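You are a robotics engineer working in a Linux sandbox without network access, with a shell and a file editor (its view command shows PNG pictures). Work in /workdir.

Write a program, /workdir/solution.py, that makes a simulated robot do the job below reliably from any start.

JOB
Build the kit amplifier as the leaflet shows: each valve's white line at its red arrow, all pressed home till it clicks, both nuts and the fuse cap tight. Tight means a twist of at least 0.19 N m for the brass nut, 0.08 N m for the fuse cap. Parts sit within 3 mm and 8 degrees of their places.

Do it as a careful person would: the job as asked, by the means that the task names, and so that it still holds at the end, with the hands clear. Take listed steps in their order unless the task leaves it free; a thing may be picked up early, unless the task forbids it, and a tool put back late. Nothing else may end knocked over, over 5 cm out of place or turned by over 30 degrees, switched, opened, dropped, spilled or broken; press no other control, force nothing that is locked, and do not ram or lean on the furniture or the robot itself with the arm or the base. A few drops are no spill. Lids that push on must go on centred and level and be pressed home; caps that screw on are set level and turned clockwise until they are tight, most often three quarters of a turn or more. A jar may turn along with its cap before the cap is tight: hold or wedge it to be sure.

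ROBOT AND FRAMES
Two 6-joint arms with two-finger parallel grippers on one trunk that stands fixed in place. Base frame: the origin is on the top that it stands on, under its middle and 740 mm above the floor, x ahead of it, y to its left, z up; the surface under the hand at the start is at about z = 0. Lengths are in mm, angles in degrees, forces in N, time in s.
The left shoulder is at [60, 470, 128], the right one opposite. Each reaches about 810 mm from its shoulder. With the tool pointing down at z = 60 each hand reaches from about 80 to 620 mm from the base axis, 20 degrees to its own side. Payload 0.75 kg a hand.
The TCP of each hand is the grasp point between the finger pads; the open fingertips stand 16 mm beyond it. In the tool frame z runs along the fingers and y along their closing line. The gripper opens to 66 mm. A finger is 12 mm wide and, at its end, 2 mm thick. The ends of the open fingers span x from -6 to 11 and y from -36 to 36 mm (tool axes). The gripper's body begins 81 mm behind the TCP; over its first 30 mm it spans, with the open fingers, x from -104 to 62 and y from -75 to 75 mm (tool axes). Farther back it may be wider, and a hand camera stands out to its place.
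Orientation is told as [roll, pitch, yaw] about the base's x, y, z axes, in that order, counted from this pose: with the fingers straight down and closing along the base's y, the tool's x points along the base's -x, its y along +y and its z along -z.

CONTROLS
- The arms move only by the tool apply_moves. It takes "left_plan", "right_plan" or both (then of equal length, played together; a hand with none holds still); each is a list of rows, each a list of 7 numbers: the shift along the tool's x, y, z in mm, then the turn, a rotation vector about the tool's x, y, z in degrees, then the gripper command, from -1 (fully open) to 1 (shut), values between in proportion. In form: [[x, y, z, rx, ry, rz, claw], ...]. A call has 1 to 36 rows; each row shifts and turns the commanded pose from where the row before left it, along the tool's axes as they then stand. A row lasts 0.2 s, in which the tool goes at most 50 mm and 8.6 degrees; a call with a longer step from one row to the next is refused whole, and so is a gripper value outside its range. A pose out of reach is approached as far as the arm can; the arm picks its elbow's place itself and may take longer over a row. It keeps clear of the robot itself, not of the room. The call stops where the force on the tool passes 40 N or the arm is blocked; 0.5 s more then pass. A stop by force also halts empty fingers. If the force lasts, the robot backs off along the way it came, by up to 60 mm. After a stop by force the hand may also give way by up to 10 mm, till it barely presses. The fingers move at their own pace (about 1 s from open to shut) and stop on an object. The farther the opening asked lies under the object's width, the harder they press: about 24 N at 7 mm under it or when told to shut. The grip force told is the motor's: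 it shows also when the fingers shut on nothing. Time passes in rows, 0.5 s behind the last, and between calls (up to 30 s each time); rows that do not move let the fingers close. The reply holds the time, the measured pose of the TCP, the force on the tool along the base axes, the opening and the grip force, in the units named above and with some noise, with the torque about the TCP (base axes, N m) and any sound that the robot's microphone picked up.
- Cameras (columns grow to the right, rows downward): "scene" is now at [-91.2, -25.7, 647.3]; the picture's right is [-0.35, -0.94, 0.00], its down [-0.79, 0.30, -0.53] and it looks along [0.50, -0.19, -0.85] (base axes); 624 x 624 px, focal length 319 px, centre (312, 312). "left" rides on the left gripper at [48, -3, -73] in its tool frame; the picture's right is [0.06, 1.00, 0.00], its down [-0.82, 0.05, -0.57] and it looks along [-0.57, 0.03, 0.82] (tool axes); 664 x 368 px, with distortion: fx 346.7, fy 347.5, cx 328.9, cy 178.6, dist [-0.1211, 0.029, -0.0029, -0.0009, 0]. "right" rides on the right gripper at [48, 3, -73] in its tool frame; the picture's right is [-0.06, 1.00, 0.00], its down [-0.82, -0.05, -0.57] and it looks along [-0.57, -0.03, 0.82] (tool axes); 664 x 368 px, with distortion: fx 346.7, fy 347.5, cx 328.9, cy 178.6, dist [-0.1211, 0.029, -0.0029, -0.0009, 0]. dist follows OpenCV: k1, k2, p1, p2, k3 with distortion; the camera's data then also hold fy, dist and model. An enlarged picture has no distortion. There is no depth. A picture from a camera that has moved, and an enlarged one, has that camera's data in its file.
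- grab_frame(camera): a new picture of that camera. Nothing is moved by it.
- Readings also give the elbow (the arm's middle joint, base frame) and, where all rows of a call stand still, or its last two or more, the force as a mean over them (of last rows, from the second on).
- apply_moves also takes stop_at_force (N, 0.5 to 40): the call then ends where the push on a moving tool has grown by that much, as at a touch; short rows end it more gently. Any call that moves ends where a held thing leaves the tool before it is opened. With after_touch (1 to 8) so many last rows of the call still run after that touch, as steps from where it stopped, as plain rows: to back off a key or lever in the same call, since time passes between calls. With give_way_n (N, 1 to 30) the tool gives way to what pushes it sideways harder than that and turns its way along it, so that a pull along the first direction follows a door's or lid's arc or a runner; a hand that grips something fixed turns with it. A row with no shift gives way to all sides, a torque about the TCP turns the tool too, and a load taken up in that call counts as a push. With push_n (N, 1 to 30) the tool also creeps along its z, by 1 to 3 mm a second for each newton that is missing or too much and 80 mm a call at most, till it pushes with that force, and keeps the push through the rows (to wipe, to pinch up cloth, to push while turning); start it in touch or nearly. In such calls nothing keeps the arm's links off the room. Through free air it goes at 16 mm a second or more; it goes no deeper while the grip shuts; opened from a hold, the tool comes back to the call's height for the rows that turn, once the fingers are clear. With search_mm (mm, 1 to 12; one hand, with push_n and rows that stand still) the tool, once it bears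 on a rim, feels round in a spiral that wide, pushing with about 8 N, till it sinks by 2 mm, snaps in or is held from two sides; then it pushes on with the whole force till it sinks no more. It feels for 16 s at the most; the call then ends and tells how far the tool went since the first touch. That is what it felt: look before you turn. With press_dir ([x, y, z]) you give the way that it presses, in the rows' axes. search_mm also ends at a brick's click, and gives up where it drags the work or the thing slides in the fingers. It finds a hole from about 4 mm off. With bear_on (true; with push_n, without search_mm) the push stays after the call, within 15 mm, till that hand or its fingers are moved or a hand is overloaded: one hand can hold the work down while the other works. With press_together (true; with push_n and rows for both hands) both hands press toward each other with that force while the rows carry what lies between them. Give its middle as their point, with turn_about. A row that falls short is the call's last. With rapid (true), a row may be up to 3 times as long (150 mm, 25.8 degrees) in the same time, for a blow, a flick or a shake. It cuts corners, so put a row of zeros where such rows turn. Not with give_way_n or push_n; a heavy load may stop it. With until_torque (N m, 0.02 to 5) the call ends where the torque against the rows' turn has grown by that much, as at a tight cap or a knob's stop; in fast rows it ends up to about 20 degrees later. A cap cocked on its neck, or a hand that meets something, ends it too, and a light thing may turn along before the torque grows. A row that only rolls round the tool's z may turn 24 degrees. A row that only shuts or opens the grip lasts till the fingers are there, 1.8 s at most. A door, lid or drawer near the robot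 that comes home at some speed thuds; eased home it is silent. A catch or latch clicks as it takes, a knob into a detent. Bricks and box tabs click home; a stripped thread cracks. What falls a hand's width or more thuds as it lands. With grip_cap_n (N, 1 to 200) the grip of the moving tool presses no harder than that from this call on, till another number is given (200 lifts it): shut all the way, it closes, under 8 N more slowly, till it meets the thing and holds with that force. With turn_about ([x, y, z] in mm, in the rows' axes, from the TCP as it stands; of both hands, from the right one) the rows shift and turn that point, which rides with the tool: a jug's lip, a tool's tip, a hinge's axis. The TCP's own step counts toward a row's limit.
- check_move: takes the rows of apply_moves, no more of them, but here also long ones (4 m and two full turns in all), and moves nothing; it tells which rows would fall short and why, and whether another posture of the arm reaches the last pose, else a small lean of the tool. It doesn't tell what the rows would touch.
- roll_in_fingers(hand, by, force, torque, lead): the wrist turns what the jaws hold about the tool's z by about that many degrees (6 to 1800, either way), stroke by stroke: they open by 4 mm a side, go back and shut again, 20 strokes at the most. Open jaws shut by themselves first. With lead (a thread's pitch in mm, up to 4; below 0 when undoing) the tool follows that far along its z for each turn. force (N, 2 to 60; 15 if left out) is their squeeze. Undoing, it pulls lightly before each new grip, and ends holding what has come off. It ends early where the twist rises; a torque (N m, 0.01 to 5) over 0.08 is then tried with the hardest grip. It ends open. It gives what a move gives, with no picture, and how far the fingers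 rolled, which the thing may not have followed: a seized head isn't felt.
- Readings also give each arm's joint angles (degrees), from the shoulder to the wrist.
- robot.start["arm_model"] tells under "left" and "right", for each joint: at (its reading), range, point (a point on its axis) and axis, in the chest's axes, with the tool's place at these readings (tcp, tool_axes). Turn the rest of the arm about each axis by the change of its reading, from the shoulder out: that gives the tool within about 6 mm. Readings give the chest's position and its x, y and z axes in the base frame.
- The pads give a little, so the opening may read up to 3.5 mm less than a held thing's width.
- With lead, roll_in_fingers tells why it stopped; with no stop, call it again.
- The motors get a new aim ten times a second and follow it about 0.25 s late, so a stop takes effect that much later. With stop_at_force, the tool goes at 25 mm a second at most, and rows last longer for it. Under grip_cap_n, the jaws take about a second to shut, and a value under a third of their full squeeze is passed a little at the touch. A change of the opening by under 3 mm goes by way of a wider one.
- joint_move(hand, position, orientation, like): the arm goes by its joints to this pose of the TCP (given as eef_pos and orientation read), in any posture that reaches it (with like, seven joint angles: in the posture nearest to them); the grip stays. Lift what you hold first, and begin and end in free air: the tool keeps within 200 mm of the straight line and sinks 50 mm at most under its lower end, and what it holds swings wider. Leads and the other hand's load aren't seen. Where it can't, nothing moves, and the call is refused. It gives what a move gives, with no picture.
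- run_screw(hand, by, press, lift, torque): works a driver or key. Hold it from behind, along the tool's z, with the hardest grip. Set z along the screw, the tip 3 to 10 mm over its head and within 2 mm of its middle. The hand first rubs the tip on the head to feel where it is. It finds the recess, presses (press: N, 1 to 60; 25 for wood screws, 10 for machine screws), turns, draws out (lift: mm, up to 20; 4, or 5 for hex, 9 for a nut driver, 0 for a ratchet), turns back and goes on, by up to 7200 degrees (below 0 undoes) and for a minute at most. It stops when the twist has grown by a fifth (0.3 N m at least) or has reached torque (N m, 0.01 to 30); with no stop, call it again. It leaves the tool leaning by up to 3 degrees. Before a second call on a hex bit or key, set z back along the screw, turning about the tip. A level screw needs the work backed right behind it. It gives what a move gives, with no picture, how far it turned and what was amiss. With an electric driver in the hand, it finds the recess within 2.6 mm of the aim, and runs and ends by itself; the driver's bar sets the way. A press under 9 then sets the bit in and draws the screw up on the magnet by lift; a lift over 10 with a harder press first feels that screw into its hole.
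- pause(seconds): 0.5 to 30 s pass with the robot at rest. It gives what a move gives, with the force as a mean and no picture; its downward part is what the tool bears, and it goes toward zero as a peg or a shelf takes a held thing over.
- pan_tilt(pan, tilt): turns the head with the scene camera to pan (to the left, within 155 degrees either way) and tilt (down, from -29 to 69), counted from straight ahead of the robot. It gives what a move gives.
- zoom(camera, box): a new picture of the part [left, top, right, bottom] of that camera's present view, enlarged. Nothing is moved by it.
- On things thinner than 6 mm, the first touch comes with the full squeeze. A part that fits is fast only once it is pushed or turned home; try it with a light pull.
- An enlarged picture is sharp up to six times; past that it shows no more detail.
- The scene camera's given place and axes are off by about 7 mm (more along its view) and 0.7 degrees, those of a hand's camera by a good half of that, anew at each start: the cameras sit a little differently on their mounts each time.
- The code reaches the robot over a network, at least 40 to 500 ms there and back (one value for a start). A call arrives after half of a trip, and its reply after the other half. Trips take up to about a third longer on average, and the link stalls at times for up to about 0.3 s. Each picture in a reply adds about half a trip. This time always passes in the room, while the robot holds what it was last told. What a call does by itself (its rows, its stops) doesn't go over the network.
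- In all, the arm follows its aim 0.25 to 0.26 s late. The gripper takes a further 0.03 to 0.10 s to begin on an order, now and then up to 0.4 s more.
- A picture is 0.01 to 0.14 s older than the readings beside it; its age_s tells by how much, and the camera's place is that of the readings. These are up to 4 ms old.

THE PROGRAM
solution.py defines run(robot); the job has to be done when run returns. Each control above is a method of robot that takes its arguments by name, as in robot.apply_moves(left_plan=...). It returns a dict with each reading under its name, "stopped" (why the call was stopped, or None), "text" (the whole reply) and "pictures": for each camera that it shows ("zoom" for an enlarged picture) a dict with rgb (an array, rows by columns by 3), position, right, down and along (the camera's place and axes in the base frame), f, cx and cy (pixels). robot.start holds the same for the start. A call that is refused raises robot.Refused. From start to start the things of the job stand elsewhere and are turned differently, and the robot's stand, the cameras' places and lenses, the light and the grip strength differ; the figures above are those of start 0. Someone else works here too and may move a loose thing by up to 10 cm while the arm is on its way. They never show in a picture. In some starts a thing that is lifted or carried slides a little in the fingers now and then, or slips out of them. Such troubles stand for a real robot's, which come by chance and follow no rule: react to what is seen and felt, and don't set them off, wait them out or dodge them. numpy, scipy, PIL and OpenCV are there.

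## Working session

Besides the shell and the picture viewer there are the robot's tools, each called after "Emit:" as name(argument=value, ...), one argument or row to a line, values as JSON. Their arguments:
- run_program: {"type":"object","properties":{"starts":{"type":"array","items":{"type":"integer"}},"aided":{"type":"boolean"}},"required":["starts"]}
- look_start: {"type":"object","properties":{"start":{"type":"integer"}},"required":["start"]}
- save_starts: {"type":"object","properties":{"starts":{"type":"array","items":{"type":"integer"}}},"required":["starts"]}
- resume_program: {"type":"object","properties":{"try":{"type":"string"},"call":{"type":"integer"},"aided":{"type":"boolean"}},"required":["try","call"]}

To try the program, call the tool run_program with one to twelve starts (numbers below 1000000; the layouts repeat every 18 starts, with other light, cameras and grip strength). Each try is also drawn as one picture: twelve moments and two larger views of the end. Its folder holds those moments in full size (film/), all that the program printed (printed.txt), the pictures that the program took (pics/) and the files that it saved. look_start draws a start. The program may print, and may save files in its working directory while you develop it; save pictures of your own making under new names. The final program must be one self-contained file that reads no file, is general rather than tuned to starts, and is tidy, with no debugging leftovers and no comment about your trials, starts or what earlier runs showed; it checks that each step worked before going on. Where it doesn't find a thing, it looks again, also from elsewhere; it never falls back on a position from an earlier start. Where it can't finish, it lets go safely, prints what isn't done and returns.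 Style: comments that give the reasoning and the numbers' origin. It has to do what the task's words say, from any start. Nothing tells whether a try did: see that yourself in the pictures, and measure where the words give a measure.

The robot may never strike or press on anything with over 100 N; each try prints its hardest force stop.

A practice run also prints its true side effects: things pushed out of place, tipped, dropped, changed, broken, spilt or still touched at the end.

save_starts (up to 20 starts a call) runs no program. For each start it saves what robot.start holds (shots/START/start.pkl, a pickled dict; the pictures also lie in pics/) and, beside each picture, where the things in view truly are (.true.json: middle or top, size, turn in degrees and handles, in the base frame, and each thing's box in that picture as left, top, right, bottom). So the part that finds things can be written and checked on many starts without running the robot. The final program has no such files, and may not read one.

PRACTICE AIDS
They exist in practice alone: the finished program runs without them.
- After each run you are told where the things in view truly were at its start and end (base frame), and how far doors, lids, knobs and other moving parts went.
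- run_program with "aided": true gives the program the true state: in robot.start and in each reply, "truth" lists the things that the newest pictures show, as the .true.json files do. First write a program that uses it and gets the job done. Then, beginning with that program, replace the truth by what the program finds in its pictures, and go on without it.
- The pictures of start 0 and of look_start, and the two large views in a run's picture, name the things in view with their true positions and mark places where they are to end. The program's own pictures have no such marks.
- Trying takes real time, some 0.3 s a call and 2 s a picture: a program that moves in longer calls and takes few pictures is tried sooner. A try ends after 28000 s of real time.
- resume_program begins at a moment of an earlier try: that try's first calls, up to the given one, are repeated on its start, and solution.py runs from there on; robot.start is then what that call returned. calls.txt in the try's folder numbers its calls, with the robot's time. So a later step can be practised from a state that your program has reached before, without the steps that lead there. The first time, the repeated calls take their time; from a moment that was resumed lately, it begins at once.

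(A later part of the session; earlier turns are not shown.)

```bash
cd /workdir && cat src/35_parts.py src/38_finding.py
```

```text
# ---------------------------------------------------------------------------------------------
# The parts. Each is round about its z axis, which runs from its foot to its top. A valve's white
# line faces its -y and a knob's pointer its +y, so that when seated they have the chassis's axes.
# ---------------------------------------------------------------------------------------------

class Kind:
    """What a kind of part looks like.

    profile: (radius, height) from the foot up. rings: the circles that show as edges.
    opaque: drums (radius, foot, top) that hide what is behind them.
    paints: bands (radius, height, radius, height) with their colour.
    dome: the profile of the mirror inside a valve's top.
    """

    def __init__(self, name, count, profile, rings, opaque, paints, dome=()):
        self.name, self.count, self.paints = name, count, paints
        self.profile = np.array(profile, float)
        self.radius, self.height = self.profile.max(0)
        self.middle, self.outlines = self.height / 2 * EZ, {}
        spacing = np.clip(self.height / 30, 1.5, 2.5)
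        self.opaque = [Solid(shift(z=foot + 0.2), top - foot - 0.4, r - 0.4)
                       for r, foot, top in opaque]
        self.rings = np.vstack([arc(0, 0, z, r, int(6.3 * r / spacing) + 2) for r, z in rings])
        sides, bends = [], []
        for line in filter(len, (profile, dome)):
            line = np.array([(0, line[0][1]), *line, (0, line[-1][1])], float)
            ways = unit(np.diff(line, axis=0))
            sides += [stroke((*a, 0), (*b, 0), int(length(b - a) / spacing + 0.7))[:, [0, 1, 3, 4]]
                      for a, b in zip(line, line[1:]) if b[1] > a[1]]
            for (r, z), below, above in zip(line[1:], ways, ways[1:]):
                if (r, z) not in rings and below[0] * above[1] > below[1] * above[0]:
                    rows = arc(0, 0, z, r, int(6.3 * r / spacing) + 2)
                    normals = [way[1] * unit(rows[:, :3] * (1, 1, 0)) - way[0] * EZ
                               for way in (below, above)]
                    bends.append(np.hstack([rows, *normals]))
        self.sides, self.bends = np.vstack(sides), np.vstack(bends + [np.zeros((0, 12))])
        self.points = np.vstack([arc(0, 0, z, np.interp(z, *self.profile.T[::-1]), 12)[:, :3]
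                                 for z in np.linspace(0, self.height, int(self.height / 7) + 2)])

    def outline(self, eye):
        """The edges seen from a point in the part's frame. Those from 2 degrees and a tenth of
        the distance away are as good, and the part is round, so each is worked out only once."""
        way = eye - self.middle
        key = round(heading((length(way[:2]), way[2])) / 2), round(10 * np.log(length(way)))
        if key not in self.outlines:
            self.outlines[key] = self.edges_from(
                self.middle + put(turn(1, -2 * key[0]), np.exp(key[1] / 10) * EX))
        return moved(turn(2, heading(way)), self.outlines[key])

    def edges_from(self, eye):
        sight = eye - self.bends[:, :3]
        grazed = (sight * self.bends[:, 6:9]).sum(1) * (sight * self.bends[:, 9:]).sum(1) < 0
        edges = [self.rings, self.bends[grazed, :6]]
        # A side is seen edge-on where its normal stands square to the line of sight.
        r, z, outward, upward = self.sides.T
        cosine = (r + outward / upward * (eye[2] - z)) / max(length(eye[:2]), 1e-6)
        for sign in (-1, 1):
            a = np.arctan2(eye[1], eye[0]) + sign * np.arccos(np.clip(cosine, -1, 1))
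            c, s = np.cos(a), np.sin(a)
            edges.append(np.stack([r * c, r * s, z, outward * c, outward * s, upward], 1)
                         [abs(cosine) < 0.97])
        edges = np.vstack(edges)
        # Foreshortened edges keep a fitting share of their samples, spread by the golden ratio.
        share = length(np.cross(edges[:, 3:], unit(eye - edges[:, :3])))
        return unhidden(edges[np.arange(len(edges)) * 0.618 % 1 < share], eye, self.opaque)

    def solid(self, pose):
        return Solid(pose, self.height, self.radius)

    def painted(self, eye):
        """For each paint, points of it that face the eye."""
        for (r0, z0, r1, z1), colour in self.paints:
            points = np.vstack([arc(0, 0, z0 + k * (z1 - z0), r0 + k * (r1 - r0), 24)[:, :3]
                                for k in (0.2, 0.5, 0.8)])
            normals = unit(points * (1, 1, 0)) * (z1 - z0) - EZ * (r1 - r0)
            facing = (unit(normals) * unit(eye - points)).sum(1) > 0.2
            yield unhidden(points[facing], eye, self.opaque), colour


# A colour is a range of log(red / green), log(blue / green) and log(brightness), wide enough for
# sun and shade and for the cameras' colour casts.
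DARK = (-0.35, 0.4), (-0.5, 0.3), (0, 4.2)
SLATE = (-0.2, 0.1), (-0.1, 0.18), (3.2, 4.8)
WHITE = (-0.18, 0.16), (-0.18, 0.12), (4.3, 6)
CREAM = (-0.13, 0.12), (-0.24, 0.02), (4.85, 6)
PALE = (-0.18, 0.3), (-0.45, 0.12), (4.2, 6)
GOLD = (-0.05, 0.33), (-1.15, -0.6), (3.8, 5.6)
COPPER = (0.45, 0.8), (-1.25, -0.45), (3.4, 4.8)
RED = (0.8, 2), (-0.55, 0.3), (2.8, 4.8)
BRICK = (0.45, 2), (-0.4, 0.3), (2.8, 4.8)
BLUE = (-0.8, 0.1), (0.25, 0.8), (3.3, 5.1)
WOOD = (0.05, 0.32), (-0.5, -0.1), (4, 5.4)
PLAIN = SLATE, CREAM, GOLD, BLUE

TRANSFORMER = Kind("transformer", 2, [(27.5, 0), (27.5, 41.5), (25.5, 44)],
                   [(27.5, 0), (27.5, 7.8), (27.5, 14), (26.5, 43), (3.3, 44)], [(27.5, 0, 42)],
                   [((27.5, 16, 27.5, 40), DARK), ((24, 44, 6, 44), SLATE)])
NUT = Kind("brass nut", 2, [(7.8, 0), (7.8, 4), (12.5, 4), (12.5, 13)],
           [(12.5, 4), (12.5, 13), (3, 13)], [(12.5, 4, 13)], [((11.5, 13, 4, 13), GOLD), ((8.5, 4, 11.5, 4), GOLD)])
CAPACITOR = Kind("capacitor", 2, [(8, 0), (8, 8), (14, 8), (14, 58)],
                 [(14, 8), (14, 13.2), (14, 16.4), (14, 58), (11.5, 58)], [(14, 8, 58)],
                 [((14, 20, 14, 55), BLUE), ((10, 58, 1, 58), WHITE)])
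RECTIFIER = Kind("rectifier valve", 1,
                 [(9.3, 0), (9.3, 10), (16, 10), (16, 28.5), (13.5, 28.5), (18.3, 63), (13, 82),
                  (12.7, 94), (10, 98), (3, 102)],
                 [(16, 10), (16, 28.5), (11.6, 38), (11.6, 81.5), (11, 92.5)],
                 [(16, 10, 28.5), (6, 38, 81), (11.6, 81, 82), (11, 92.5, 95.5), (8, 95, 98)],
                 [((16, 12, 16, 27), BRICK)],
                 [(11, 92.5), (9.8, 96), (3.5, 99)])
POWER_VALVE = Kind("power valve", 2,
                   [(9.3, 0), (9.3, 10), (16, 10), (16, 28.3), (14.6, 28.3), (14.6, 83), (12.5, 90),
                    (4, 95)],
                   [(16, 10), (16, 28.3), (11.9, 37), (11.9, 76.3), (11.2, 85.5)],
                   [(16, 10, 28.3), (6, 37, 76), (11.9, 75.8, 76.8), (11.2, 85.5, 88), (8, 88, 91)],
                   [((16, 12, 16, 27), DARK)],
                   [(11.2, 85.5), (9, 89.5), (3, 92)])
SMALL_VALVE = Kind("small valve", 2,
                   [(5.6, 0), (5.6, 7), (10.3, 7), (10.4, 49), (7.5, 54.5), (2, 57)],
                   [(10.3, 7), (10.2, 12), (8.4, 18), (8.4, 44.7), (8.2, 46.8)],
                   [(10.2, 7, 12), (4.5, 18, 44), (8.4, 44.2, 45.2), (8.2, 46.8, 50), (6, 50, 52.5)],
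                   [((10.2, 7.5, 10.2, 11.5), DARK)],
                   [(8.2, 46.8), (7.4, 50.5), (2, 53.7)])
SHIELD = Kind("valve shield", 2, [(14.1, 0), (14.1, 48)],
              [(14.1, 0), (14.1, 10.5), (14.1, 37.7), (14.1, 48), (12, 48)], [(14.1, 0, 48)],
              [((14.1, 12, 14.1, 47), COPPER)])
FUSE = Kind("fuse", 1, [(3.1, 0), (3.1, 32)], [(3.1, 26.3), (3.1, 32), (3.1, 5.5), (3.1, 0)], [(3.1, 0, 32)],
            [((3, 15, 3, 26), WHITE)])
FUSE_CAP = Kind("fuse cap", 1, [(11, 0), (11, 30)], [(11, 0), (11, 30)], [(11, 0, 30)],
                [((11, 3, 11, 27), DARK), ((10, 30, 1, 30), SLATE)])
JEWEL = Kind("lamp lens", 1, [(9, 0), (9, 11), (4, 17)], [(9, 0), (9, 11)], [(9, 0, 11), (6, 11, 14)],
             [((8.5, 11.5, 4, 17), RED), ((9, 1, 9, 10), RED)])
KNOB = Kind("pointer knob", 2, [(14, 0), (13.3, 16.5), (11.5, 18.7)], [(14, 0), (12.5, 17.7)],
            [(13.4, 0, 17)], [((11, 18.7, 2, 18.7), CREAM), ((14, 1, 13.4, 16), PALE)])
KINDS = [TRANSFORMER, NUT, CAPACITOR, RECTIFIER, SMALL_VALVE, SHIELD, POWER_VALVE, FUSE, FUSE_CAP,
         JEWEL, KNOB]


# ---------------------------------------------------------------------------------------------
# Finding things in a picture
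# ---------------------------------------------------------------------------------------------

def seen_outline(shape, solids=()):
    """A shape's outline as Fit asks for it, less what the solids hide."""
    def outline(view, pose):
        rows = shape.outline(put(inverse(pose), view.eye))
        shown = unhidden(np.column_stack([put(pose, rows[:, :3]), rows]), view.eye, solids)
        return shown[:, 3:]
    return outline


def table_spots(view, zone, spacing, height=0.0):
    """Points of a grid over a zone (x, x, y, y) whose surroundings the view shows."""
    x, y = np.meshgrid(*[np.arange(low + spacing / 2, high + spacing / 2, spacing)
                         for low, high in (zone[:2], zone[2:])])
    spots = np.stack([x.ravel(), y.ravel(), 0 * x.ravel() + height], 1)
    around = spots[:, None] + arc(0, 0, 0, 0.4 * spacing, 6)[:, :3]
    return spots[view.shows(view.project(around)).any(1)]


def matches(edges, shape, attitudes, zone, spacing, least):
    """Poses of a shape that score at least so much, the best first.

    An attitude is a pose but for its place on the table. Perspective changes the outline little
    within a cell of the grid, so there it is only slid about.
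    """
    view, found = edges.view, []
    cells = table_spots(view, zone, spacing, put(attitudes[0], shape.middle)[2])
    cells = [cell for cell in cells if edges.busy(cell, 0.6 * spacing + shape.middle[2])]
    for attitude in attitudes:
        middle = put(attitude, shape.middle)
        for cell in cells:
            spot = np.array([*cell[:2], middle[2]])
            pose = shift(*(spot - middle)) @ attitude
            outline = shape.outline(put(inverse(pose), view.eye))
            score, offset = edges.best(moved(pose, outline[::len(outline) // 150 + 1]), 0.62 * spacing * view.scale(spot))
            if score > least:
                there = view.on_level(view.project(spot) + offset, middle[2])
                found.append((score, shift(*(there - spot)) @ pose))
    return [pose for _, pose in sorted(found, key=lambda entry: -entry[0])]


def distinct(poses, shape, count, apart, turned=180):
    """The first so many poses, less each that is much like one before it."""
    kept, middles, axes = [], np.zeros((0, 3)), np.zeros((0, 3))
    for pose in poses:
        middle = put(pose, shape.middle)
        alike = (length(middles - middle) < apart) & (axes @ pose[:3, 2] >= np.cos(np.radians(turned)))
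        if len(kept) < count and not alike.any():
            kept.append(pose)
            middles, axes = np.vstack([middles, middle]), np.vstack([axes, pose[:3, 2]])
    return kept


def likeness(views, shape, pose, solids=()):
    """How well the views show a shape at a pose: 0.5 to 0.9 if it is there, else under 0.45.

    That is its edges' mean score, less up to 0.4 for wrong colours. A glimpse counts less.
    """
    scores, misses = [], [0.0]
    for view in views:
        scores.append(agreement(view, moved(pose, seen_outline(shape, solids)(view, pose))))
        for points, colour in shape.painted(put(inverse(pose), view.eye)):
            pixels = view.project(unhidden(put(pose, points), view.eye, solids))
            pixels = pixels[view.shows(pixels)]
            if len(pixels) > 3:
                red, green, blue = np.log(view.sample(pixels, view.rgb) + 6.0).T
                tints = np.stack([red - green, blue - green, (red + green + blue) / 3], 1)
                off = abs(tints - np.clip(tints, *np.transpose(colour))) @ (1.5, 1.5, 0.4)
                misses.append(np.percentile(off, 40))
                if colour in PLAIN:
                    misses.append(max(np.median(view.sample(pixels, view.slopes)) - 3, 0) / 15)
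    scores = np.concatenate(scores)
    whole = len(shape.outline(put(inverse(pose), views[0].eye)))
    return scores.sum() / max(len(scores), 0.4 * whole, 25) - min(sum(misses), 0.4)


def find_furniture(views, shape, yaws, zone, others):
    """The pose of a large thing that stands flat, not where the others do; None if there is none."""
    def best(guesses):
        poses = [Fit(views, seen_outline(shape), guess, (8, 8, 0.01, 0.01, 0.01, 5), (8, 5, 3, 2)).pose
                 for guess in guesses]
        return max(((likeness(views, shape, pose), pose) for pose in poses), key=lambda entry: entry[0])

    edges = EdgeMap(views[0].without(others), max(3 * views[0].scale(300 * EX), 1.5))
    spacing = 100 - 0.5 * shape.middle[2]  # A tall thing's outline changes sooner with its place.
    guesses = matches(edges, shape, [turn(2, yaw) for yaw in yaws], zone, spacing, 0.03)[:20]
    if guesses:
        # Lines that run side by side can hold a fit in the wrong place, so it is shaken once.
        pose = best(guesses)[1]
        score, pose = best([pose @ shift(x) @ turn(2, yaw) for x in (-6, 0, 6) for yaw in (-3, 0, 3)])
        if score > 0.55:
            return pose
    return None


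def rested(kind, pose, eye, supports):
    """One picture tells distance poorly: slides a pose along the line of sight till it lies as
    low as it can without sinking into anything."""
    sight = unit(put(pose, kind.middle) - eye)
    poses = np.array([shift(*(far * sight)) @ pose for far in np.arange(-30, 30, 0.5)])
    sunk = np.maximum(-clearances(supports, poses, kind.points), 0)
    return poses[(poses[:, 2, 3] + 3 * sunk + 100 * (sunk > 4)).argmin()]


def tipped(kind):
    """Attitudes of a part that has fallen: flat, propped on something, or on its head."""
    attitudes = [turn(2, yaw) @ turn(1, tilt) for tilt in ((90, 65) if kind.height > 50 else (90,))
                 for yaw in np.arange(0, 360, 10 if kind.height > 30 else 20)]
    if kind in (TRANSFORMER, NUT, CAPACITOR, FUSE_CAP, KNOB):
        attitudes.append(turn(1, 180))
    return [lifted(pose, -put(pose, kind.points)[:, 2].min()) for pose in attitudes]


class Part:
    """A part, where it is, and whether its line or pointer is known to follow that pose."""

    def __init__(self, kind, pose, score=0.0):
        self.kind, self.pose, self.score = kind, pose, score
        self.marked = self.laid_out = False
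        self.seat = None

    @property
    def centre(self):
        return put(self.pose, self.kind.middle)

    @property
    def solid(self):
        return self.kind.solid(self.pose)

    @property
    def upright(self):
        return lean(self.pose) < 12

    def overlaps(self, other):
        return any(b.solid.gap(put(a.pose, a.kind.points * (0.5, 0.5, 1)))[12:-12].min() < -1
                   for a, b in ((self, other), (other, self)))


# How far a rough match may be off, along and about the part's own axes.
STANDING, FALLEN = (4, 4, 0.01, 0.01, 0.01, 0.01), (6, 6, 6, 8, 8, 0.01)


def in_the_way(solids, view, kind, pose):
    """The solids that may hide some of a part."""
    middle = put(pose, kind.middle)
    return [solid for solid in solids if solid.gap([middle])[0] > 0
            and (solid.low < np.maximum(middle + kind.height, view.eye)).all()
            and (solid.high > np.minimum(middle - kind.height, view.eye)).all()]


def sighting(views, kind, pose, spread, solids):
    """A part fitted to the views from a rough pose, and scored."""
    hiding = in_the_way(solids, views[0], kind, pose)
    reaches = max(views[0].scale(pose[:3, 3]) / 1.7, 1) * np.array([4, 3, 2, 2])
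    pose = Fit(views, seen_outline(kind, hiding), pose, spread, reaches).pose
    return Part(kind, pose, likeness(views, kind, pose, hiding))


def recognised(view, kind, pose, spread, solids, reach):
    """A part that should be within reach mm of a pose, fitted from there and from the best match."""
    middle, scale = put(pose, kind.middle), view.scale(put(pose, kind.middle))
    outline = seen_outline(kind, in_the_way(solids, view, kind, pose))(view, pose)
    guesses = [pose]
    if len(outline):
        offset = EdgeMap(view, 0.8 * scale).best(moved(pose, outline), reach * scale)[1]
        guesses.append(shift(*(view.on_level(view.project(middle) + offset, middle[2]) - middle)) @ pose)
    return max((sighting([view], kind, guess, spread, solids) for guess in guesses),
               key=lambda part: part.score)


def shaken(views, part, solids):
    """The best fit round about a fallen part's: its many like edges can hold a fit awry."""
    kind = part.kind
    for _ in range(2):
        about = part.pose @ shift(*kind.middle)
        shakes = np.vstack([np.diag([0, 0, 4, 6, 8, 0])[2:5] * sign for sign in (-1, 1)])
        part = max([part] + [sighting(views, kind, about @ twist(x) @ shift(*-kind.middle), FALLEN,
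                                      solids) for x in shakes], key=lambda part: part.score)
    return part


def find_parts(views, wanted, zone, supports, racks, known, level=0.0):
    """The parts that views show in a zone at a level, no more of a kind than wanted says.

    supports are the solids of the furniture, racks the racks with their poses, and known the
    parts that are accounted for. What stands clearly is taken first; the kinds that are still
    missing then are sought in every attitude, among the edges that nothing explains.
    """
    def standing(kind):
        poses = matches(edges, kind, [shift(z=level)], zone, spacing, 0.12)
        holes = [pose @ shift(0, y, z) for rack, pose in racks
                 for y, _, z, kinds in rack.holes if kind in kinds]
        parts = [sighting(views, kind, pose, STANDING, solids())
                 for pose in distinct(poses, kind, 10, 3)]
        return [part for part in parts if clearances(supports, [part.pose], kind.points) > -6] + [
            sighting(views, kind, pose, STANDING, solids()) for pose in holes
            if zone[0] < pose[0, 3] < zone[1] and zone[2] < pose[1, 3] < zone[3]]

    def fallen(kind):
        poses = matches(edges, kind, [lifted(pose, level) for pose in tipped(kind)], zone,
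                        2 * spacing, 0.05)
        parts = [sighting(views, kind, pose, FALLEN, solids()) for pose in distinct(poses, kind, 50, 6, 8)]
        for part in sorted(parts, key=lambda part: -part.score)[:5]:
            part = shaken(views, part, solids())
            if len(views) == 1:
                part.pose = rested(kind, part.pose, view.eye, supports)
            if clearances(supports, [part.pose], kind.points) > -4:
                yield part

    def merit(part):
        """Squat parts seldom fall over, and their few edges fit in many places."""
        doubt = 0.35 if part.kind is FUSE else 0.25 if part.kind.height < 50 else 0
        return part.score - doubt * (not part.upright)

    def take(parts, least):
        for part in sorted(parts, key=merit, reverse=True):
            kind = part.kind
            if (merit(part) > least and kind in missing()
                    and not any(part.overlaps(other) for other in known + found)):
                # Edges that a part just taken explains or hides no longer count for this one.
                hiding = in_the_way(solids(), view, kind, part.pose)
                part.score = min(part.score, likeness(views, kind, part.pose, hiding) + 0.1)
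                if merit(part) > least:
                    found.append(part)

    def missing():
        return [kind for kind in wanted if sum(part.kind is kind for part in found) < wanted[kind]]

    def solids():
        return supports + [part.solid for part in known + found]

    view, found = views[0], []
    ground = view.on_level(view.centre, level)
    scale, spacing = view.scale(ground), min(length(ground - view.eye) / 14, 45)
    view = view.without([solid for solid in supports if solid.high[2] > level + 20])
    edges = EdgeMap(view, 1.1 * scale)
    take([part for kind in missing() for part in standing(kind)], 0.6)
    if missing():
        edges = EdgeMap(view.without([part.solid for part in known + found]), 1.5 * scale)
        take([part for kind in missing() for part in standing(kind)], 0.52)
        take([part for kind in missing() for part in (*standing(kind), *fallen(kind))], 0.42)
    return found


# A valve's white line runs up its base: the base's radius, and the heights between which to look.
BASES = {RECTIFIER: (16.2, 13, 26), POWER_VALVE: (16.2, 13, 26), SMALL_VALVE: (10.5, 8, 11.3)}
DEGREES = np.arange(360)


def ridges(view, rings, width):
    """For each degree round some rings, how much lighter it is than both its sides."""
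    tone = np.median(view.sample(view.project(rings)).min(-1), 0)
    tone = np.mean([np.roll(tone, k) for k in range(-int(width / 4), int(width / 4) + 1)], 0)
    sides = np.roll(tone, int(width)), np.roll(tone, -int(width))
    return tone - np.maximum(*sides), tone - np.minimum(*sides)


def peak(values, near, span):
    """The middle of the hump of some values by degree that lies within a span of a degree."""
    around = near + np.arange(-span, span + 1)
    values = np.nan_to_num(values[around % 360])
    weights = np.maximum(values - 0.4 * values.max(), 0) + 1e-9
    return weights @ around / weights.sum()


def line_contrast(view, kind, pose):
    """How clearly a white line of 2.2 mm shows at each degree round a valve; NaN where unseen."""
    radius, low, high = BASES[kind]
    rings = np.array([moved(pose, arc(0, 0, z, radius, 360, -0.5, 359.5))[:, :3]
                      for z in np.linspace(low, high, 5)])
    facing = heading(put(inverse(pose), view.eye))
    seen = (abs(wrap(DEGREES - facing)) < 58) & view.shows(view.project(rings)).all(0)
    return np.where(seen, ridges(view, rings, np.degrees(2.2 / radius))[0], np.nan)


def pointer_turn(view, pose):
    """How far a knob's black pointer lies from the +y of its pose; None if it doesn't show."""
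    rings = np.array([moved(pose, arc(0, 0, KNOB.height, r, 360, -0.5, 359.5))[:, :3]
                      for r in np.linspace(6, 10, 5)])
    darkness = -ridges(view, rings, 18)[1]
    return wrap(peak(darkness, darkness.argmax(), 15) - 90) if darkness.max() > 25 else None


def agreed_line(contrasts):
    """The degree at which all views that have it in sight show a line (None if there is none),
    and whether two of them do. The line's contrast is 40 and more, the grain's under 10."""
    nearby = np.fmax.reduce([np.roll(contrasts, k, 1) for k in range(-4, 5)]) + 0 * contrasts
    least = np.nan_to_num(np.fmin.reduce(nearby))
    best = least.argmax()
    if least[best] < 14:
        return None, False
    seeing = contrasts[np.isfinite(contrasts[:, best])]
    return np.mean([peak(view, best, 14) for view in seeing]), len(seeing) > 1
```

```bash
cd /workdir && cut -c1-200 runs/015_start10/log.txt | head -150
```

```text
   7.2 #7    chassis scene sup 0.87 hits 554 [ 1.  -6.2 10.6  0.7  0.4  0.4]  () 
  13.0 #9    chassis left sup 0.81 hits 446 [25.  -5.5  1.9  0.4 -2.8 -0.4]  () 
  16.3 #11    chassis left sup 0.70 hits 240 [ 3.   1.7  0.7  0.3 -0.3 -0. ]  () 
  19.8 #13    chassis left sup 0.85 hits 367 [2.  2.5 0.  0.1 0.1 0.1]  () 
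  23.3 #15    chassis left sup 0.84 hits 324 [ 1.2 -0.4  0.2  0.1 -0.1 -0. ]  () 
  26.7 #17    chassis left sup 0.82 hits 434 [ 0.2 -0.2  0.5 -0.  -0.  -0. ]  () 
  34.9 #20    chassis right sup 0.81 hits 412 [ 9.8 -0.3 -4.3 -2.4 -0.6 -3.4]  () 
  38.2 #22    chassis right sup 0.74 hits 388 [-2.2 -0.9  0.5  0.4  0.2 -0. ]  () 
  41.7 #24    chassis right sup 0.80 hits 382 [-0.6  0.4  0.6 -0.2  0.  -0. ]  () 
  45.4 #26    chassis right sup 0.74 hits 362 [ 1.1 -0.8 -0.5  0.1 -0.1 -0. ]  () 
  48.9 #28    chassis right sup 0.78 hits 421 [-0.1  0.2  0.2  0.1  0.   0. ]  () 
  52.8 #29 SURVEY
  52.8 #31    chassis scene sup 0.88 hits 563 [ 1.5  1.6 -0.1  0.  -0.   0.7]  () 
  52.8 #39    missing [] racks 3 leaflets 2 fallen [] min score 0.63
  52.8 #39 PICK capacitor left at [506.8 143.8  29. ] lean 0 tilt 12 open 46.0 score 0.92
  78.4 #41    look locate 0.81 moved(tool) [ 2.4 -0.8 -0.5] turn 0.0 w 46.0 true-mine [ 0.9 -1.2  0. ] yaw 15 tilt 0 z [0.0, 58.0]
  88.7 #48    look check_hold 0.76 moved(tool) [ 0.1 -0.   0.3] turn 0.4 w 26.4 true-mine [ 1.3 -1.1  0.8] yaw 15 tilt 1 z [27.0, 85.0]
  88.7 #48 MOUNT capacitor [-53.  62.]
  93.2 #50    look check_hold 0.68 moved(tool) [ 0.8 -0.1  0.2] turn 0.3 w 26.4 true-mine [ 1.5 -1.6 -1.8] yaw 15 tilt 1 z [63.0, 121.0]
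  93.2 #51    chassis left sup 0.90 hits 42 [-0.5 -0.8 -1.1 -0.   0.   0. ]  (False,) False
 100.4 #56      hover(5) [-0.6  1.2 15.1  0.4  0.6 -0.1] F [-2.5, 3.6, -1.3] [0.1, 0.05, -0.01] w 26.4 
 103.5 #57      lower 1 [-0.7  0.5  9.  -0.  -0.1  0. ] F [0.3, -1.3, 5.7] [0.37, 0.12, 0.09] w 26.4 
 110.4 #58       [apply_moves] the left tool went since the first touch: [-0.2, 0.5, -5.0] | heard: snap | stopped in row 2 (left hand): it sank and bears again, or is held from two sides
 110.4 #58      press 8 {'search_mm': 5} [ 1.9 -1.2  3.6 -0.8 -1.4 -0.5] F [1.9, -4.18, 8.9] [-0.03, 0.02, -0.03] w 26.4 unsynced
 110.4 #59    look check_hold 0.62 moved(tool) [ 1.6 -0.1 -0.4] turn 0.1 w 26.4 true-mine [ 1.4 -2.3 -1. ] yaw 15 tilt 5 z [50.0, 112.0]
 110.4 #59    inserted True ['snap'] tool lean 13
 115.0 #63    chassis left sup 0.90 hits 71 [-0.7 -0.3 -0.6 -0.   0.   0. ]  () 
 115.0 #63    mounted true-mine [ 0.5 -1.6  1.5] yaw 75 tilt 5 z [50.0, 112.0] likeness 0.62
 115.0 #63 PICK capacitor left at [197.2 267.8  29. ] lean 0 tilt 12 open 46.0 score 0.86
 121.8 #65    look locate 0.80 moved(tool) [ 0.1  0.4 -0. ] turn 0.0 w 46.5 true-mine [-0.4  0.7 -0.1] yaw -123 tilt 0 z [0.0, 58.0]
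 130.7 #71    look check_hold 0.77 moved(tool) [-0.5  0.2  0.2] turn 0.3 w 26.6 true-mine [-0.3  0.7  0.4] yaw -123 tilt 0 z [25.0, 83.0]
 130.7 #71 SET DOWN [ 75. -95.   0.]
 138.6 #73    look check_hold 0.80 moved(tool) [ 0.1 -0.  -0.1] turn 0.1 w 26.6 true-mine [ 0.6  0.8 -0.4] yaw -123 tilt 0 z [16.0, 75.0]
 144.2 #76      lower -3  F [-0.1, -4.7, 0.7] [0.1, -0.07, -0.02] w 26.6 
 147.4 #79    look <lambda> 0.82 moved(tool) [-0.3  0.4  0.1] turn 0.0 w 46.4 true-mine [ 0.3  1.2 -0.1] yaw -122 tilt 0 z [0.0, 58.0]
 147.4 #79 PICK capacitor right at [ 76.  -97.7  29. ] lean 0 tilt 0 open 46.0 score 0.86
 161.2 #82    look locate 0.84 moved(tool) [-1.1 -0.4 -0. ] turn 0.0 w 46.1 true-mine [-0.2  1.4 -0.1] yaw -122 tilt 0 z [0.0, 58.0]
 170.0 #88    look check_hold 0.76 moved(tool) [-0.3  0.9 -0.1] turn 0.1 w 26.4 true-mine [-0.1  2.2  0. ] yaw -122 tilt 0 z [26.0, 84.0]
 170.0 #88 MOUNT capacitor [53. 62.]
 177.0 #90    look check_hold 0.74 moved(tool) [ 0.1 -1.  -0. ] turn 0.0 w 26.4 true-mine [ 0.   0.7 -0.8] yaw -123 tilt 0 z [67.0, 125.0]
 177.0 #91    chassis right sup 0.63 hits 135 [ 0.4  0.6  0.4  0.1  0.  -0. ]  (False,) False
 180.5 #93      hover(2) [ 0.4 -0.3 12.   0.  -0.1 -0.1] F [1.6, 2.3, -1.1] [0.05, -0.11, 0.05] w 26.4 
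 183.2 #94      lower 1 [-0.2 -0.   5.2 -0.1 -0.2 -0.1] F [-3.0, -2.5, 3.3] [0.03, 0.05, -0.02] w 26.4 
 184.9 #95      lower -2 [-0.2  0.   2.6 -0.2 -0.3 -0.1] F [-2.5, -0.4, 2.9] [0.01, 0.04, -0.05] w 26.4 
 186.8 #96       [apply_moves] heard: snap
 186.8 #96      press 10  [-0.  -0.2  0.5 -0.4 -0.5 -0.1] F [-1.39, -1.12, 10.58] [-0.39, 0.36, -0.05] w 26.4 unsynced
 186.8 #97    look check_hold 0.77 moved(tool) [ 0.1 -0.1 -0. ] turn 0.1 w 26.4 true-mine [-0.5  0.9 -0.5] yaw -123 tilt 1 z [51.0, 109.0]
 186.8 #97    inserted True ['snap'] tool lean 1
 191.6 #101    chassis right sup 0.75 hits 253 [ 0.4  0.4  0.3  0.   0.  -0. ]  () 
 191.6 #101    mounted true-mine [0.1 0.  0.5] yaw 77 tilt 1 z [51.0, 109.0] likeness 0.85
 191.6 #101 PICK rectifier valve right at [ 346.7 -351.3   57. ] lean 0 tilt 0 open 54.0 score 0.64
 201.4 #104    look locate 0.69 moved(tool) [0.6 1.2 0. ] turn 0.0 w 54.6 true-mine [-1.  -0.1 -0. ] yaw -75 tilt 0 z [6.0, 108.0]
 212.5 #111    look check_hold 0.65 moved(tool) [-0.2  0.   0. ] turn 0.5 w 35.2 true-mine [-0.6 -0.5 -0.1] yaw -75 tilt 0 z [30.0, 132.0]
 216.1 #113    look find_line 0.65 moved(tool) [-2.5  2.1  0.1] turn 0.2 w 33.8 true-mine [-2.4  2.7  4.2] yaw -76 tilt 1 z [194.0, 297.0]
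 216.1 #113      contrast max -0 at 144 -> (None, False)
 220.9 #115    look find_line 0.72 moved(tool) [-1.2 -2.7 -0.1] turn 0.0 w 33.8 true-mine [-1.4  3.5  4.2] yaw -75 tilt 1 z [194.0, 297.0]
 220.9 #115      contrast max 0 at 35 -> (None, False)
 225.7 #117    look find_line 0.67 moved(tool) [3.1 0.2 0.3] turn 0.2 w 33.8 true-mine [-2.3  3.3  5.6] yaw -75 tilt 1 z [194.0, 297.0]
 225.7 #117      contrast max 0 at 276 -> (None, False)
 228.8 #119    look find_line 0.63 moved(tool) [ 1.6  1.8 -0.1] turn 0.7 w 33.8 true-mine [-1.6  2.5  4.9] yaw -75 tilt 1 z [194.0, 297.0]
 228.8 #119      contrast max 87 at 194 -> (np.float64(194.3913607953832), False)
 231.3 #121    look find_line 0.66 moved(tool) [1.  3.1 0.4] turn 0.2 w 33.8 true-mine [-2.9  3.2  4.6] yaw -75 tilt 1 z [194.0, 297.0]
 231.3 #121      contrast max 96 at 194 -> (np.float64(194.53473335243382), True)
 231.3 #121    line True
 231.3 #121 MOUNT rectifier valve [ 0. 56.]
 234.8 #123    look check_hold 0.62 moved(tool) [-1.6 -0.2 -0.1] turn 0.8 w 33.8 true-mine [1.6 0.9 5.1] yaw 0 tilt 1 z [76.0, 179.0]
 234.8 #124    chassis right sup 0.72 hits 110 [ 0.3  0.2  0.1 -0.  -0.1  0.2]  (False,) False
 241.1 #128      hover(4) [-0.  -0.1 13.4  0.   0.  -0.3] F [-1.3, -1.8, -2.7] [0.1, -0.09, 0.04] w 33.8 
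 243.6 #129      lower 3 [-0.5  0.9  5.6  0.2  0.3 -0.2] F [1.3, 2.1, -0.4] [0.06, 0.03, -0.06] w 33.8 
 245.3 #130      lower -2 [-2.1  2.2  5.5  0.5  0.8 -0.1] F [2.8, 4.5, 6.7] [-0.05, 0.07, 0.03] w 33.8 
 247.2 #131      press 10  [-2.7  2.6  5.5  0.7  1.3 -0.1] F [2.64, 3.63, 10.34] [-0.21, 0.11, 0.01] w 33.8 unsynced
 249.1 #132      press 16  [-4.4  3.8  5.3  1.3  2.1 -0.2] F [1.5, 2.01, 14.85] [-0.3, 0.06, -0.01] w 33.6 unsynced
 249.1 #133    look check_hold 0.60 moved(tool) [0.3 0.  0.1] turn 0.4 w 33.6 true-mine [1.2 0.5 5.3] yaw -0 tilt 0 z [61.0, 163.0]
 249.1 #133    inserted False [] tool lean 2
 251.5 #134      lower 20  F [-1.5, -2.0, -2.3] [0.05, -0.09, 0.01] w 33.6 unsynced
 252.4 #136    look check_hold 0.60 moved(tool) [-0.5 -0.  -0.1] turn 0.5 w 33.6 true-mine [1.3 0.9 5.1] yaw -0 tilt 3 z [66.0, 171.0]
 252.4 #137    chassis right sup 0.68 hits 91 [ 0.4  0.1  0.1 -0.  -0.   0. ]  (False,) False
 255.8 #139      hover(2) [ 0.1 -0.4 14.6  0.   0.2 -0.3] F [-1.6, -2.8, -2.5] [0.06, -0.06, 0.03] w 33.6 
 258.5 #140      lower 3 [-0.2 -0.2  4.   0.   0.1  0. ] F [-0.9, -1.1, -2.8] [0.2, -0.04, -0.03] w 33.6 
 260.0 #141      lower -2 [-0.5 -0.2 -2.1  0.   0.1  0.1] F [1.6, 3.0, -1.0] [0.12, -0.03, 0.0] w 33.6 
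 261.9 #142       [apply_moves] heard: snap
 261.9 #142      press 10  [-0.3 -0.3 -4.7  0.4  0.8  0.1] F [1.94, 2.7, 7.62] [-0.4, 0.07, -0.08] w 33.6 unsynced
 261.9 #143    look check_hold 0.60 moved(tool) [-0.5 -0.1 -0. ] turn 0.4 w 33.6 true-mine [1.7 1.7 5.1] yaw -0 tilt 0 z [51.0, 153.0]
 261.9 #143    inserted True ['snap'] tool lean 2
 267.1 #147    chassis right sup 0.75 hits 243 [ 0.3 -0.2 -0.2  0.  -0.   0. ]  () 
 267.1 #147    mounted true-mine [0.7 0.8 0.5] yaw 0 tilt 0 z [51.0, 153.0] likeness 0.69
 267.1 #147 PICK power valve right at [ 460.4 -433.    47.5] lean 0 tilt 0 open 47.0 score 0.64
 276.0 #149    look locate 0.66 moved(tool) [-0.4  1.5  0. ] turn 0.0 w 47.1 true-mine [-1.1 -0.7  0.5] yaw 34 tilt 0 z [0.0, 95.0]
 283.9 #154    look check_hold 0.65 moved(tool) [-0.1 -0.   0. ] turn 0.2 w 28.0 true-mine [-1.7 -0.5  1. ] yaw 34 tilt 1 z [24.0, 120.0]
 288.5 #156    look find_line 0.55 moved(tool) [ 0.8 -0.1  0. ] turn 0.3 w 28.0 true-mine [-0.   1.2  0.6] yaw 34 tilt 1 z [191.0, 286.0]
 288.5 #156      contrast max 1 at 140 -> (None, False)
 293.4 #158    look find_line 0.63 moved(tool) [-1.   0.5  0.1] turn 0.2 w 28.0 true-mine [1.2 1.1 0. ] yaw 34 tilt 1 z [187.0, 283.0]
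 293.4 #158      contrast max 114 at 304 -> (np.float64(304.12900455460664), False)
 296.6 #160    look find_line 0.66 moved(tool) [-1.3 -0.1  0.4] turn 0.3 w 28.0 true-mine [0.7 1.5 0.8] yaw 34 tilt 0 z [188.0, 283.0]
 296.6 #160      contrast max 98 at 303 -> (np.float64(303.0278303318357), False)
 307.6 #163    look find_line 0.57 moved(tool) [-0.3 -1.9 -0.2] turn 0.1 w 28.0 true-mine [1.5 0.4 0.3] yaw 33 tilt 1 z [188.0, 283.0]
 307.6 #163      contrast max 91 at 303 -> (np.float64(303.16321461811435), True)
 307.6 #163    line True
 307.6 #163 SET DOWN [ 75. -95.   0.]
 320.6 #166    look check_hold 0.62 moved(tool) [ 1.2 -0.6  0.2] turn 0.6 w 28.0 true-mine [-1.6  1.8 -0.9] yaw -6 tilt 0 z [9.0, 104.0]
 324.5 #168      lower -3  F [-0.4, -0.4, 5.4] [-0.33, 0.0, 0.0] w 28.0 
 328.1 #171    look <lambda> 0.67 moved(tool) [-0.5  0.6 -0. ] turn 0.0 w 46.9 true-mine [0.1 2.4 0.4] yaw -6 tilt 0 z [0.0, 95.0]
 328.1 #171 PICK power valve right at [ 74.9 -94.   47.5] lean 0 tilt 0 open 47.0 score 0.64
 337.0 #173    look locate 0.65 moved(tool) [0.9 0.4 0. ] turn 0.0 w 46.9 true-mine [0.4 1.7 0.5] yaw -6 tilt 0 z [0.0, 95.0]
 347.8 #180    look check_hold 0.71 moved(tool) [-0.2  0.1 -0.1] turn 0.1 w 27.9 true-mine [0.2 1.9 0. ] yaw -6 tilt 0 z [24.0, 120.0]
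 351.9 #182    look find_line 0.60 moved(tool) [ 1.1  1.8 -0.1] turn 0.0 w 27.9 true-mine [ 2.3  0.5 -0.4] yaw -6 tilt 0 z [188.0, 283.0]
 351.9 #182      contrast max 98 at 264 -> (np.float64(263.7780204476849), False)
 354.7 #184    look find_line 0.54 moved(tool) [ 0.2  1.9 -0.2] turn 0.2 w 27.9 true-mine [ 2.5  0.9 -0.4] yaw -6 tilt 0 z [191.0, 287.0]
 354.7 #184      contrast max 104 at 263 -> (np.float64(263.6022304719007), True)
 354.7 #184    line True
 354.7 #184 MOUNT power valve [100. -12.]
 357.9 #186    look check_hold 0.67 moved(tool) [-0.8 -0.8  0.1] turn 0.8 w 27.9 true-mine [-0.1  1.4 -0.2] yaw 0 tilt 0 z [71.0, 167.0]
 357.9 #187    chassis right sup 0.67 hits 133 [ 0.2  0.6  0.2 -0.   0.1  0.1]  (False,) False
 365.4 #192      hover(5) [-0.6  0.5 14.4  0.2  0.4  0.5] F [0.3, 0.8, 0.7] [-0.1, 0.05, 0.02] w 27.9 
 368.2 #193      lower 3 [-0.9  0.1  3.2  0.2  0.3 -0.2] F [1.0, -1.0, -2.0] [0.13, -0.2, 0.01] w 27.9 
 369.7 #194       [apply_moves] heard: snap
 369.7 #194      lower -2 [-0.8  0.5  0.8  0.1  0.5 -0.1] F [-1.8, -2.2, -1.3] [0.22, 0.01, 0.06] w 27.8 
 369.7 #195    look check_hold 0.66 moved(tool) [1.2 0.3 0. ] turn 0.1 w 27.8 true-mine [-0.2  1.1  0.2] yaw 0 tilt 0 z [51.0, 146.0]
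 369.7 #195    inserted True ['snap'] tool lean 0
 373.7 #198    chassis right sup 0.74 hits 251 [-0.   0.4  0.2  0.   0.   0. ]  () 
 373.7 #198    mounted true-mine [ 0.5 -0.1  1. ] yaw -0 tilt 0 z [51.0, 146.0] likeness 0.64
 373.7 #198 PICK power valve right at [ 411.  -305.1   47.5] lean 0 tilt 12 open 47.0 score 0.63
 378.2 #200    look locate 0.60 moved(tool) [ 0.1  0.7 -0. ] turn 0.0 w 46.9 true-mine [ 0.6 -0.3  0.5] yaw -5 tilt 0 z [0.0, 95.0]
 393.0 #210    look check_hold 0.66 moved(tool) [-0.8  0.   0.3] turn 0.2 w 27.9 true-mine [-0.2  0.   0.3] yaw -6 tilt 0 z [27.0, 122.0]
 396.7 #212    look find_line 0.65 moved(tool) [1.3 0.2 0.3] turn 0.3 w 27.9 true-mine [0.4 1.2 1.2] yaw -5 tilt 1 z [190.0, 286.0]
 396.7 #212      contrast max 0 at 159 -> (None, False)
 401.4 #214    look find_line 0.63 moved(tool) [ 0.8 -0.7 -0.2] turn 0.1 w 27.9 true-mine [1.3 0.3 0.1] yaw -5 tilt 1 z [190.0, 286.0]
 401.4 #214      contrast max 104 at 265 -> (np.float64(264.90142531836966), False)
 404.3 #216    look find_line 0.55 moved(tool) [ 0.  -0.8 -0.3] turn 0.1 w 27.9 true-mine [0.9 0.2 0.1] yaw -5 tilt 1 z [190.0, 286.0]
 404.3 #216      contrast max 99 at 264 -> (np.float64(264.840114202879), True)
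 404.3 #216    line True
 404.3 #216 SET DOWN [105.  55.   0.]
 415.1 #219    look check_hold 0.68 moved(tool) [ 0.5 -0.1  0. ] turn 0.0 w 27.9 true-mine [0.8 1.2 1.8] yaw -0 tilt 1 z [12.0, 108.0]
 423.1 #224      lower -3  F [0.3, 6.1, 0.6] [-0.17, 0.07, -0.01] w 27.9 
 426.7 #227    look <lambda> 0.63 moved(tool) [ 0.6  0.2 -0.1] turn 0.0 w 46.8 true-mine [0.2 1.8 0.5] yaw -0 tilt 0 z [0.0, 95.0]
 426.7 #227 PICK power valve left at [105.2  57.   47.5] lean 0 tilt 0 open 47.0 score 0.63
 440.9 #230    look locate 0.69 moved(tool) [-0.5 -0.3  0. ] turn 0.0 w 46.4 true-mine [0.4 0.7 0.5] yaw -0 tilt 0 z [0.0, 95.0]
 452.0 #237    look check_hold 0.69 moved(tool) [-0.7  0.2 -0. ] turn 0.1 w 27.7 true-mine [ 0.7  0.7 -0.4] yaw -0 tilt 1 z [23.0, 119.0]
 460.3 #239    look find_line 0.49 moved(tool) [ 2.2 -2.3  0.3] turn 0.1 w 27.6 true-mine [ 1.1  0.9 -0.8] yaw 3 tilt 1 z [187.0, 283.0]
 460.3 #239      contrast max 96 at 272 -> (np.float64(271.4005014229964), False)
 462.9 #241    look find_line 0.49 moved(tool) [ 3.4 -1.5  0.2] turn 0.1 w 27.6 true-mine [ 2.   1.1 -0.6] yaw 3 tilt 0 z [190.0, 285.0]
 462.9 #241      contrast max 86 at 273 -> (np.float64(271.7862135371241), True)
 462.9 #241    line True
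 462.9 #241 MOUNT power valve [-100.  -12.]
 467.4 #243    look check_hold 0.61 moved(tool) [ 1.9 -0.2  0.2] turn 0.6 w 27.6 true-mine [ 0.6 -0.5 -1.2] yaw 1 tilt 0 z [69.0, 164.0]
 467.4 #244    chassis left sup 0.69 hits 44 [-0.3 -0.2 -0.   0.  -0.  -0.1]  (False,) False
 473.6 #248      hover(4) [ 0.1  0.3 13.1 -0.1  0.4  0.3] F [4.2, -8.2, 1.2] [0.07, -0.03, 0.03] w 27.6 
 476.2 #249      lower 3 [ 0.3 -0.2  3.2 -0.   0.2 -0.1] F [1.9, -4.2, 1.0] [0.13, 0.05, 0.06] w 27.6 
 477.7 #250       [apply_moves] heard: snap
 477.7 #250      lower -2 [-0.5 -0.3  2.   0.2 -0.1 -0.1] F [-0.6, 3.6, 1.3] [0.08, 0.01, 0.06] w 27.6 
```

```bash
cd /workdir && grep -v -E "chassis (left|right|scene)|contrast max|look find_line" runs/015_start13/log.txt | cut -c1-175 | head -90
```

```text
  60.5 #29 SURVEY
  60.5 #39    missing [] racks 3 leaflets 2 fallen [] min score 0.43
  60.5 #39 PICK small valve right at [ 314.7 -234.2   37.5] lean 0 tilt 0 open 39.0 score 0.65
  95.1 #41    look locate 0.72 moved(tool) [-0.2 -0.2 -0. ] turn 0.0 w 38.9 true-mine [-0.5 -0.1 -0.5] yaw -110 tilt 0 z [9.0, 66.0]
 103.2 #46    look check_hold 0.64 moved(tool) [ 0.5 -0.1  0. ] turn 0.1 w 19.7 true-mine [ 0.3  0.4 -0.2] yaw -110 tilt 0 z [33.0, 90.0]
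 109.6 #50    line True
 109.6 #50 MOUNT small valve [35. -8.]
 113.6 #52    look check_hold 0.60 moved(tool) [-0. -0. -0.] turn 0.2 w 19.7 true-mine [0.3 0.5 0. ] yaw 1 tilt 1 z [67.0, 124.0]
 117.8 #55      hover(2) [-0.1 -0.2 11.9  0.1  0.  -0.2] F [0.6, -0.1, -0.9] [0.06, 0.02, 0.04] w 19.7 
 120.6 #56      lower 0 [-0.  -0.3  1.5  0.3  0.2 -0.1] F [-0.7, -1.1, -1.9] [0.05, -0.1, -0.01] w 19.7 
 122.3 #57      lower -2 [-0.2 -0.5  1.   0.2  0.2  0.1] F [-1.6, -3.5, 0.0] [0.12, -0.01, 0.01] w 19.7 
 124.3 #58       [apply_moves] heard: snap
 124.3 #58      press 10  [-0.3 -0.1  0.2  0.6  0.9  0.2] F [-0.31, -0.73, 10.32] [-0.18, 0.14, 0.02] w 19.7 unsynced
 124.3 #59    look check_hold 0.68 moved(tool) [ 0.3  0.1 -0.1] turn 0.2 w 19.7 true-mine [0.8 0.7 0.7] yaw 1 tilt 0 z [51.0, 108.0]
 124.3 #59    inserted True ['snap'] tool lean 1
 129.4 #63    mounted true-mine [0.2 0.4 1. ] yaw 1 tilt 0 z [51.0, 108.0] likeness 0.69
 129.4 #63 PICK small valve right at [ 239.6 -313.    28.5] lean 0 tilt 0 open 39.0 score 0.69
 133.7 #65    look locate 0.69 moved(tool) [-0.  -1.1 -0. ] turn 0.0 w 38.4 true-mine [-1.   1.2  0.5] yaw 117 tilt 0 z [0.0, 57.0]
 141.9 #70    look check_hold 0.65 moved(tool) [ 0.7  0.1 -0.2] turn 0.4 w 19.4 true-mine [-1.2  1.   0.3] yaw 117 tilt 0 z [26.0, 83.0]
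 161.7 #78    line True
 161.7 #78 MOUNT small valve [-35.  -8.]
 166.5 #80    look check_hold 0.60 moved(tool) [-0.4  0.6 -0.1] turn 0.5 w 19.4 true-mine [-0.9  0.3  1.2] yaw 2 tilt 1 z [71.0, 129.0]
 175.1 #86      hover(5) [ 1.8 -0.7 12.4  0.1 -0.1 -0.3] F [2.3, 5.4, 0.2] [-0.03, 0.07, 0.08] w 19.4 
 178.2 #87      lower 0 [ 0.1  0.1  3.3  0.1  0.2 -0.4] F [1.3, 1.7, -0.2] [-0.05, 0.01, -0.07] w 19.4 
 179.8 #88       [apply_moves] heard: snap
 179.8 #88      lower -2 [-0.1  0.1 -0.2 -0.   0.1 -0.2] F [0.8, 3.6, -0.4] [-0.03, -0.06, -0.02] w 19.4 
 179.8 #89    look check_hold 0.56 moved(tool) [-0.1 -0.7 -0. ] turn 0.1 w 19.4 true-mine [-0.7 -0.2  1.3] yaw 3 tilt 0 z [51.0, 108.0]
 179.8 #89    inserted True ['snap'] tool lean 0
 183.9 #92    mounted true-mine [-0.2  0.5  1. ] yaw 3 tilt 0 z [51.0, 108.0] likeness 0.61
 183.9 #92 PICK valve shield right at [  89.4 -202.2   24. ] lean 0 tilt 0 open 46.0 score 0.84
 190.5 #94    look locate 0.78 moved(tool) [ 0.4 -0.4  0. ] turn 0.0 w 45.7 true-mine [-1.   1.7  0. ] yaw 20 tilt 0 z [0.0, 48.0]
 198.3 #99    look check_hold 0.74 moved(tool) [-0.2 -0.2  0.1] turn 0.2 w 26.7 true-mine [-0.8  1.1  0.5] yaw 20 tilt 0 z [27.0, 75.0]
 198.3 #99 MOUNT valve shield [35. -8.]
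 203.9 #101    look check_hold 0.57 moved(tool) [-0.6 -0.4  0.5] turn 0.1 w 26.7 true-mine [ 0.2 -0.6  0.9] yaw 20 tilt 1 z [121.0, 169.0]
 209.6 #105      hover(3) [-0.4 -0.  62.5  0.4  0.2  0.6] F [-0.4, -1.0, -1.2] [0.09, 0.03, 0.02] w 26.7 
 212.4 #106      lower 51 [-1.  -0.1 52.   0.1  0.2  0.4] F [2.1, 4.7, 0.6] [-0.04, -0.01, 0.06] w 26.7 
 216.8 #108       [apply_moves] heard: pop
 221.1 #111      hover(5) [-1.   0.5 12.7  0.1  0.3  0. ] F [1.6, 3.1, -0.6] [-0.04, 0.09, -0.03] w 26.7 
 224.0 #112      lower 1 [ 0.2 -0.2  3.2 -0.   0.2  0.1] F [-2.8, -4.3, -2.7] [0.14, -0.07, -0.03] w 26.7 
 225.6 #113       [apply_moves] heard: snap
 225.6 #113      lower -2 [-0.1  0.2 -0.4  0.2  0.2  0. ] F [-3.3, -4.9, -6.5] [0.16, -0.1, -0.02] w 26.7 
 225.6 #114    look check_hold 0.51 moved(tool) [ 0.   0.3 -0.4] turn 0.5 w 26.7 true-mine [ 0.2 -0.6  1.2] yaw 19 tilt 1 z [51.0, 100.0]
 225.6 #114    inserted True ['pop', 'snap'] tool lean 0
 229.4 #117    mounted true-mine [0.2 0.4 1. ] yaw 29 tilt 0 z [51.0, 99.0] likeness 0.48
 229.4 #117 PICK valve shield right at [ 152.7 -115.8   24. ] lean 0 tilt 12 open 46.0 score 0.87
 233.5 #119    look locate 0.77 moved(tool) [-0.5 -0.1 -0.1] turn 0.0 w 46.0 true-mine [-0.3  1.3  0. ] yaw -60 tilt 0 z [0.0, 48.0]
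 244.3 #126    look check_hold 0.68 moved(tool) [ 0.7 -0.2  0.4] turn 0.3 w 26.3 true-mine [-0.6  0.9  0.8] yaw -60 tilt 0 z [27.0, 75.0]
 244.3 #126 MOUNT valve shield [-35.  -8.]
 251.5 #128    look check_hold 0.50 moved(tool) [-0.8  0.7  0.1] turn 0.4 w 26.3 true-mine [-0.4  0.   1. ] yaw -60 tilt 0 z [120.0, 168.0]
 254.4 #130      hover(1) [-0.   0.3 62.6 -0.1 -0.2 -0.2] F [-0.2, -0.8, -1.3] [0.08, 0.0, 0.07] w 26.3 
 257.2 #131      lower 51 [ 1.   1.  52.2 -0.  -0.3 -0.4] F [-2.9, -5.6, -1.6] [-0.01, 0.1, -0.06] w 26.3 
 264.6 #135      hover(4) [ 0.3  0.  11.4  0.2 -0.4  0.1] F [0.5, -0.7, -1.7] [-0.1, 0.04, 0.01] w 26.3 
 267.4 #136      lower 1 [-0.3 -0.4  2.4 -0.2  0.1 -0.3] F [0.4, 2.1, 1.0] [-0.08, -0.04, -0.04] w 26.3 
 269.0 #137       [apply_moves] heard: snap
 269.0 #137      lower -2 [-0.1 -0.2 -1.6 -0.2  0.1 -0.3] F [-1.1, -2.9, -2.7] [0.13, -0.1, -0.01] w 26.3 
 269.0 #138    look check_hold 0.46 moved(tool) [-0.3 -0.1 -0.1] turn 0.5 w 26.3 true-mine [-0.   0.6  1. ] yaw -60 tilt 0 z [50.0, 98.0]
 269.0 #138    inserted True ['snap'] tool lean 12
 272.9 #141    mounted true-mine [-0.2  0.5 -0. ] yaw -120 tilt 0 z [50.0, 98.0] likeness 0.90
 278.4 #143 END small valve true-mine [0.2 0.4 0. ] yaw -1 tilt 0 z [51.0, 108.0]
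 278.4 #143 END small valve true-mine [-0.2  0.5  1. ] yaw 3 tilt 0 z [51.0, 108.0]
 278.4 #143 END valve shield true-mine [0.2 0.4 1. ] yaw 29 tilt 0 z [51.0, 99.0]
 278.4 #143 END valve shield true-mine [-0.2  0.5 -0. ] yaw -120 tilt 0 z [50.0, 98.0]
```

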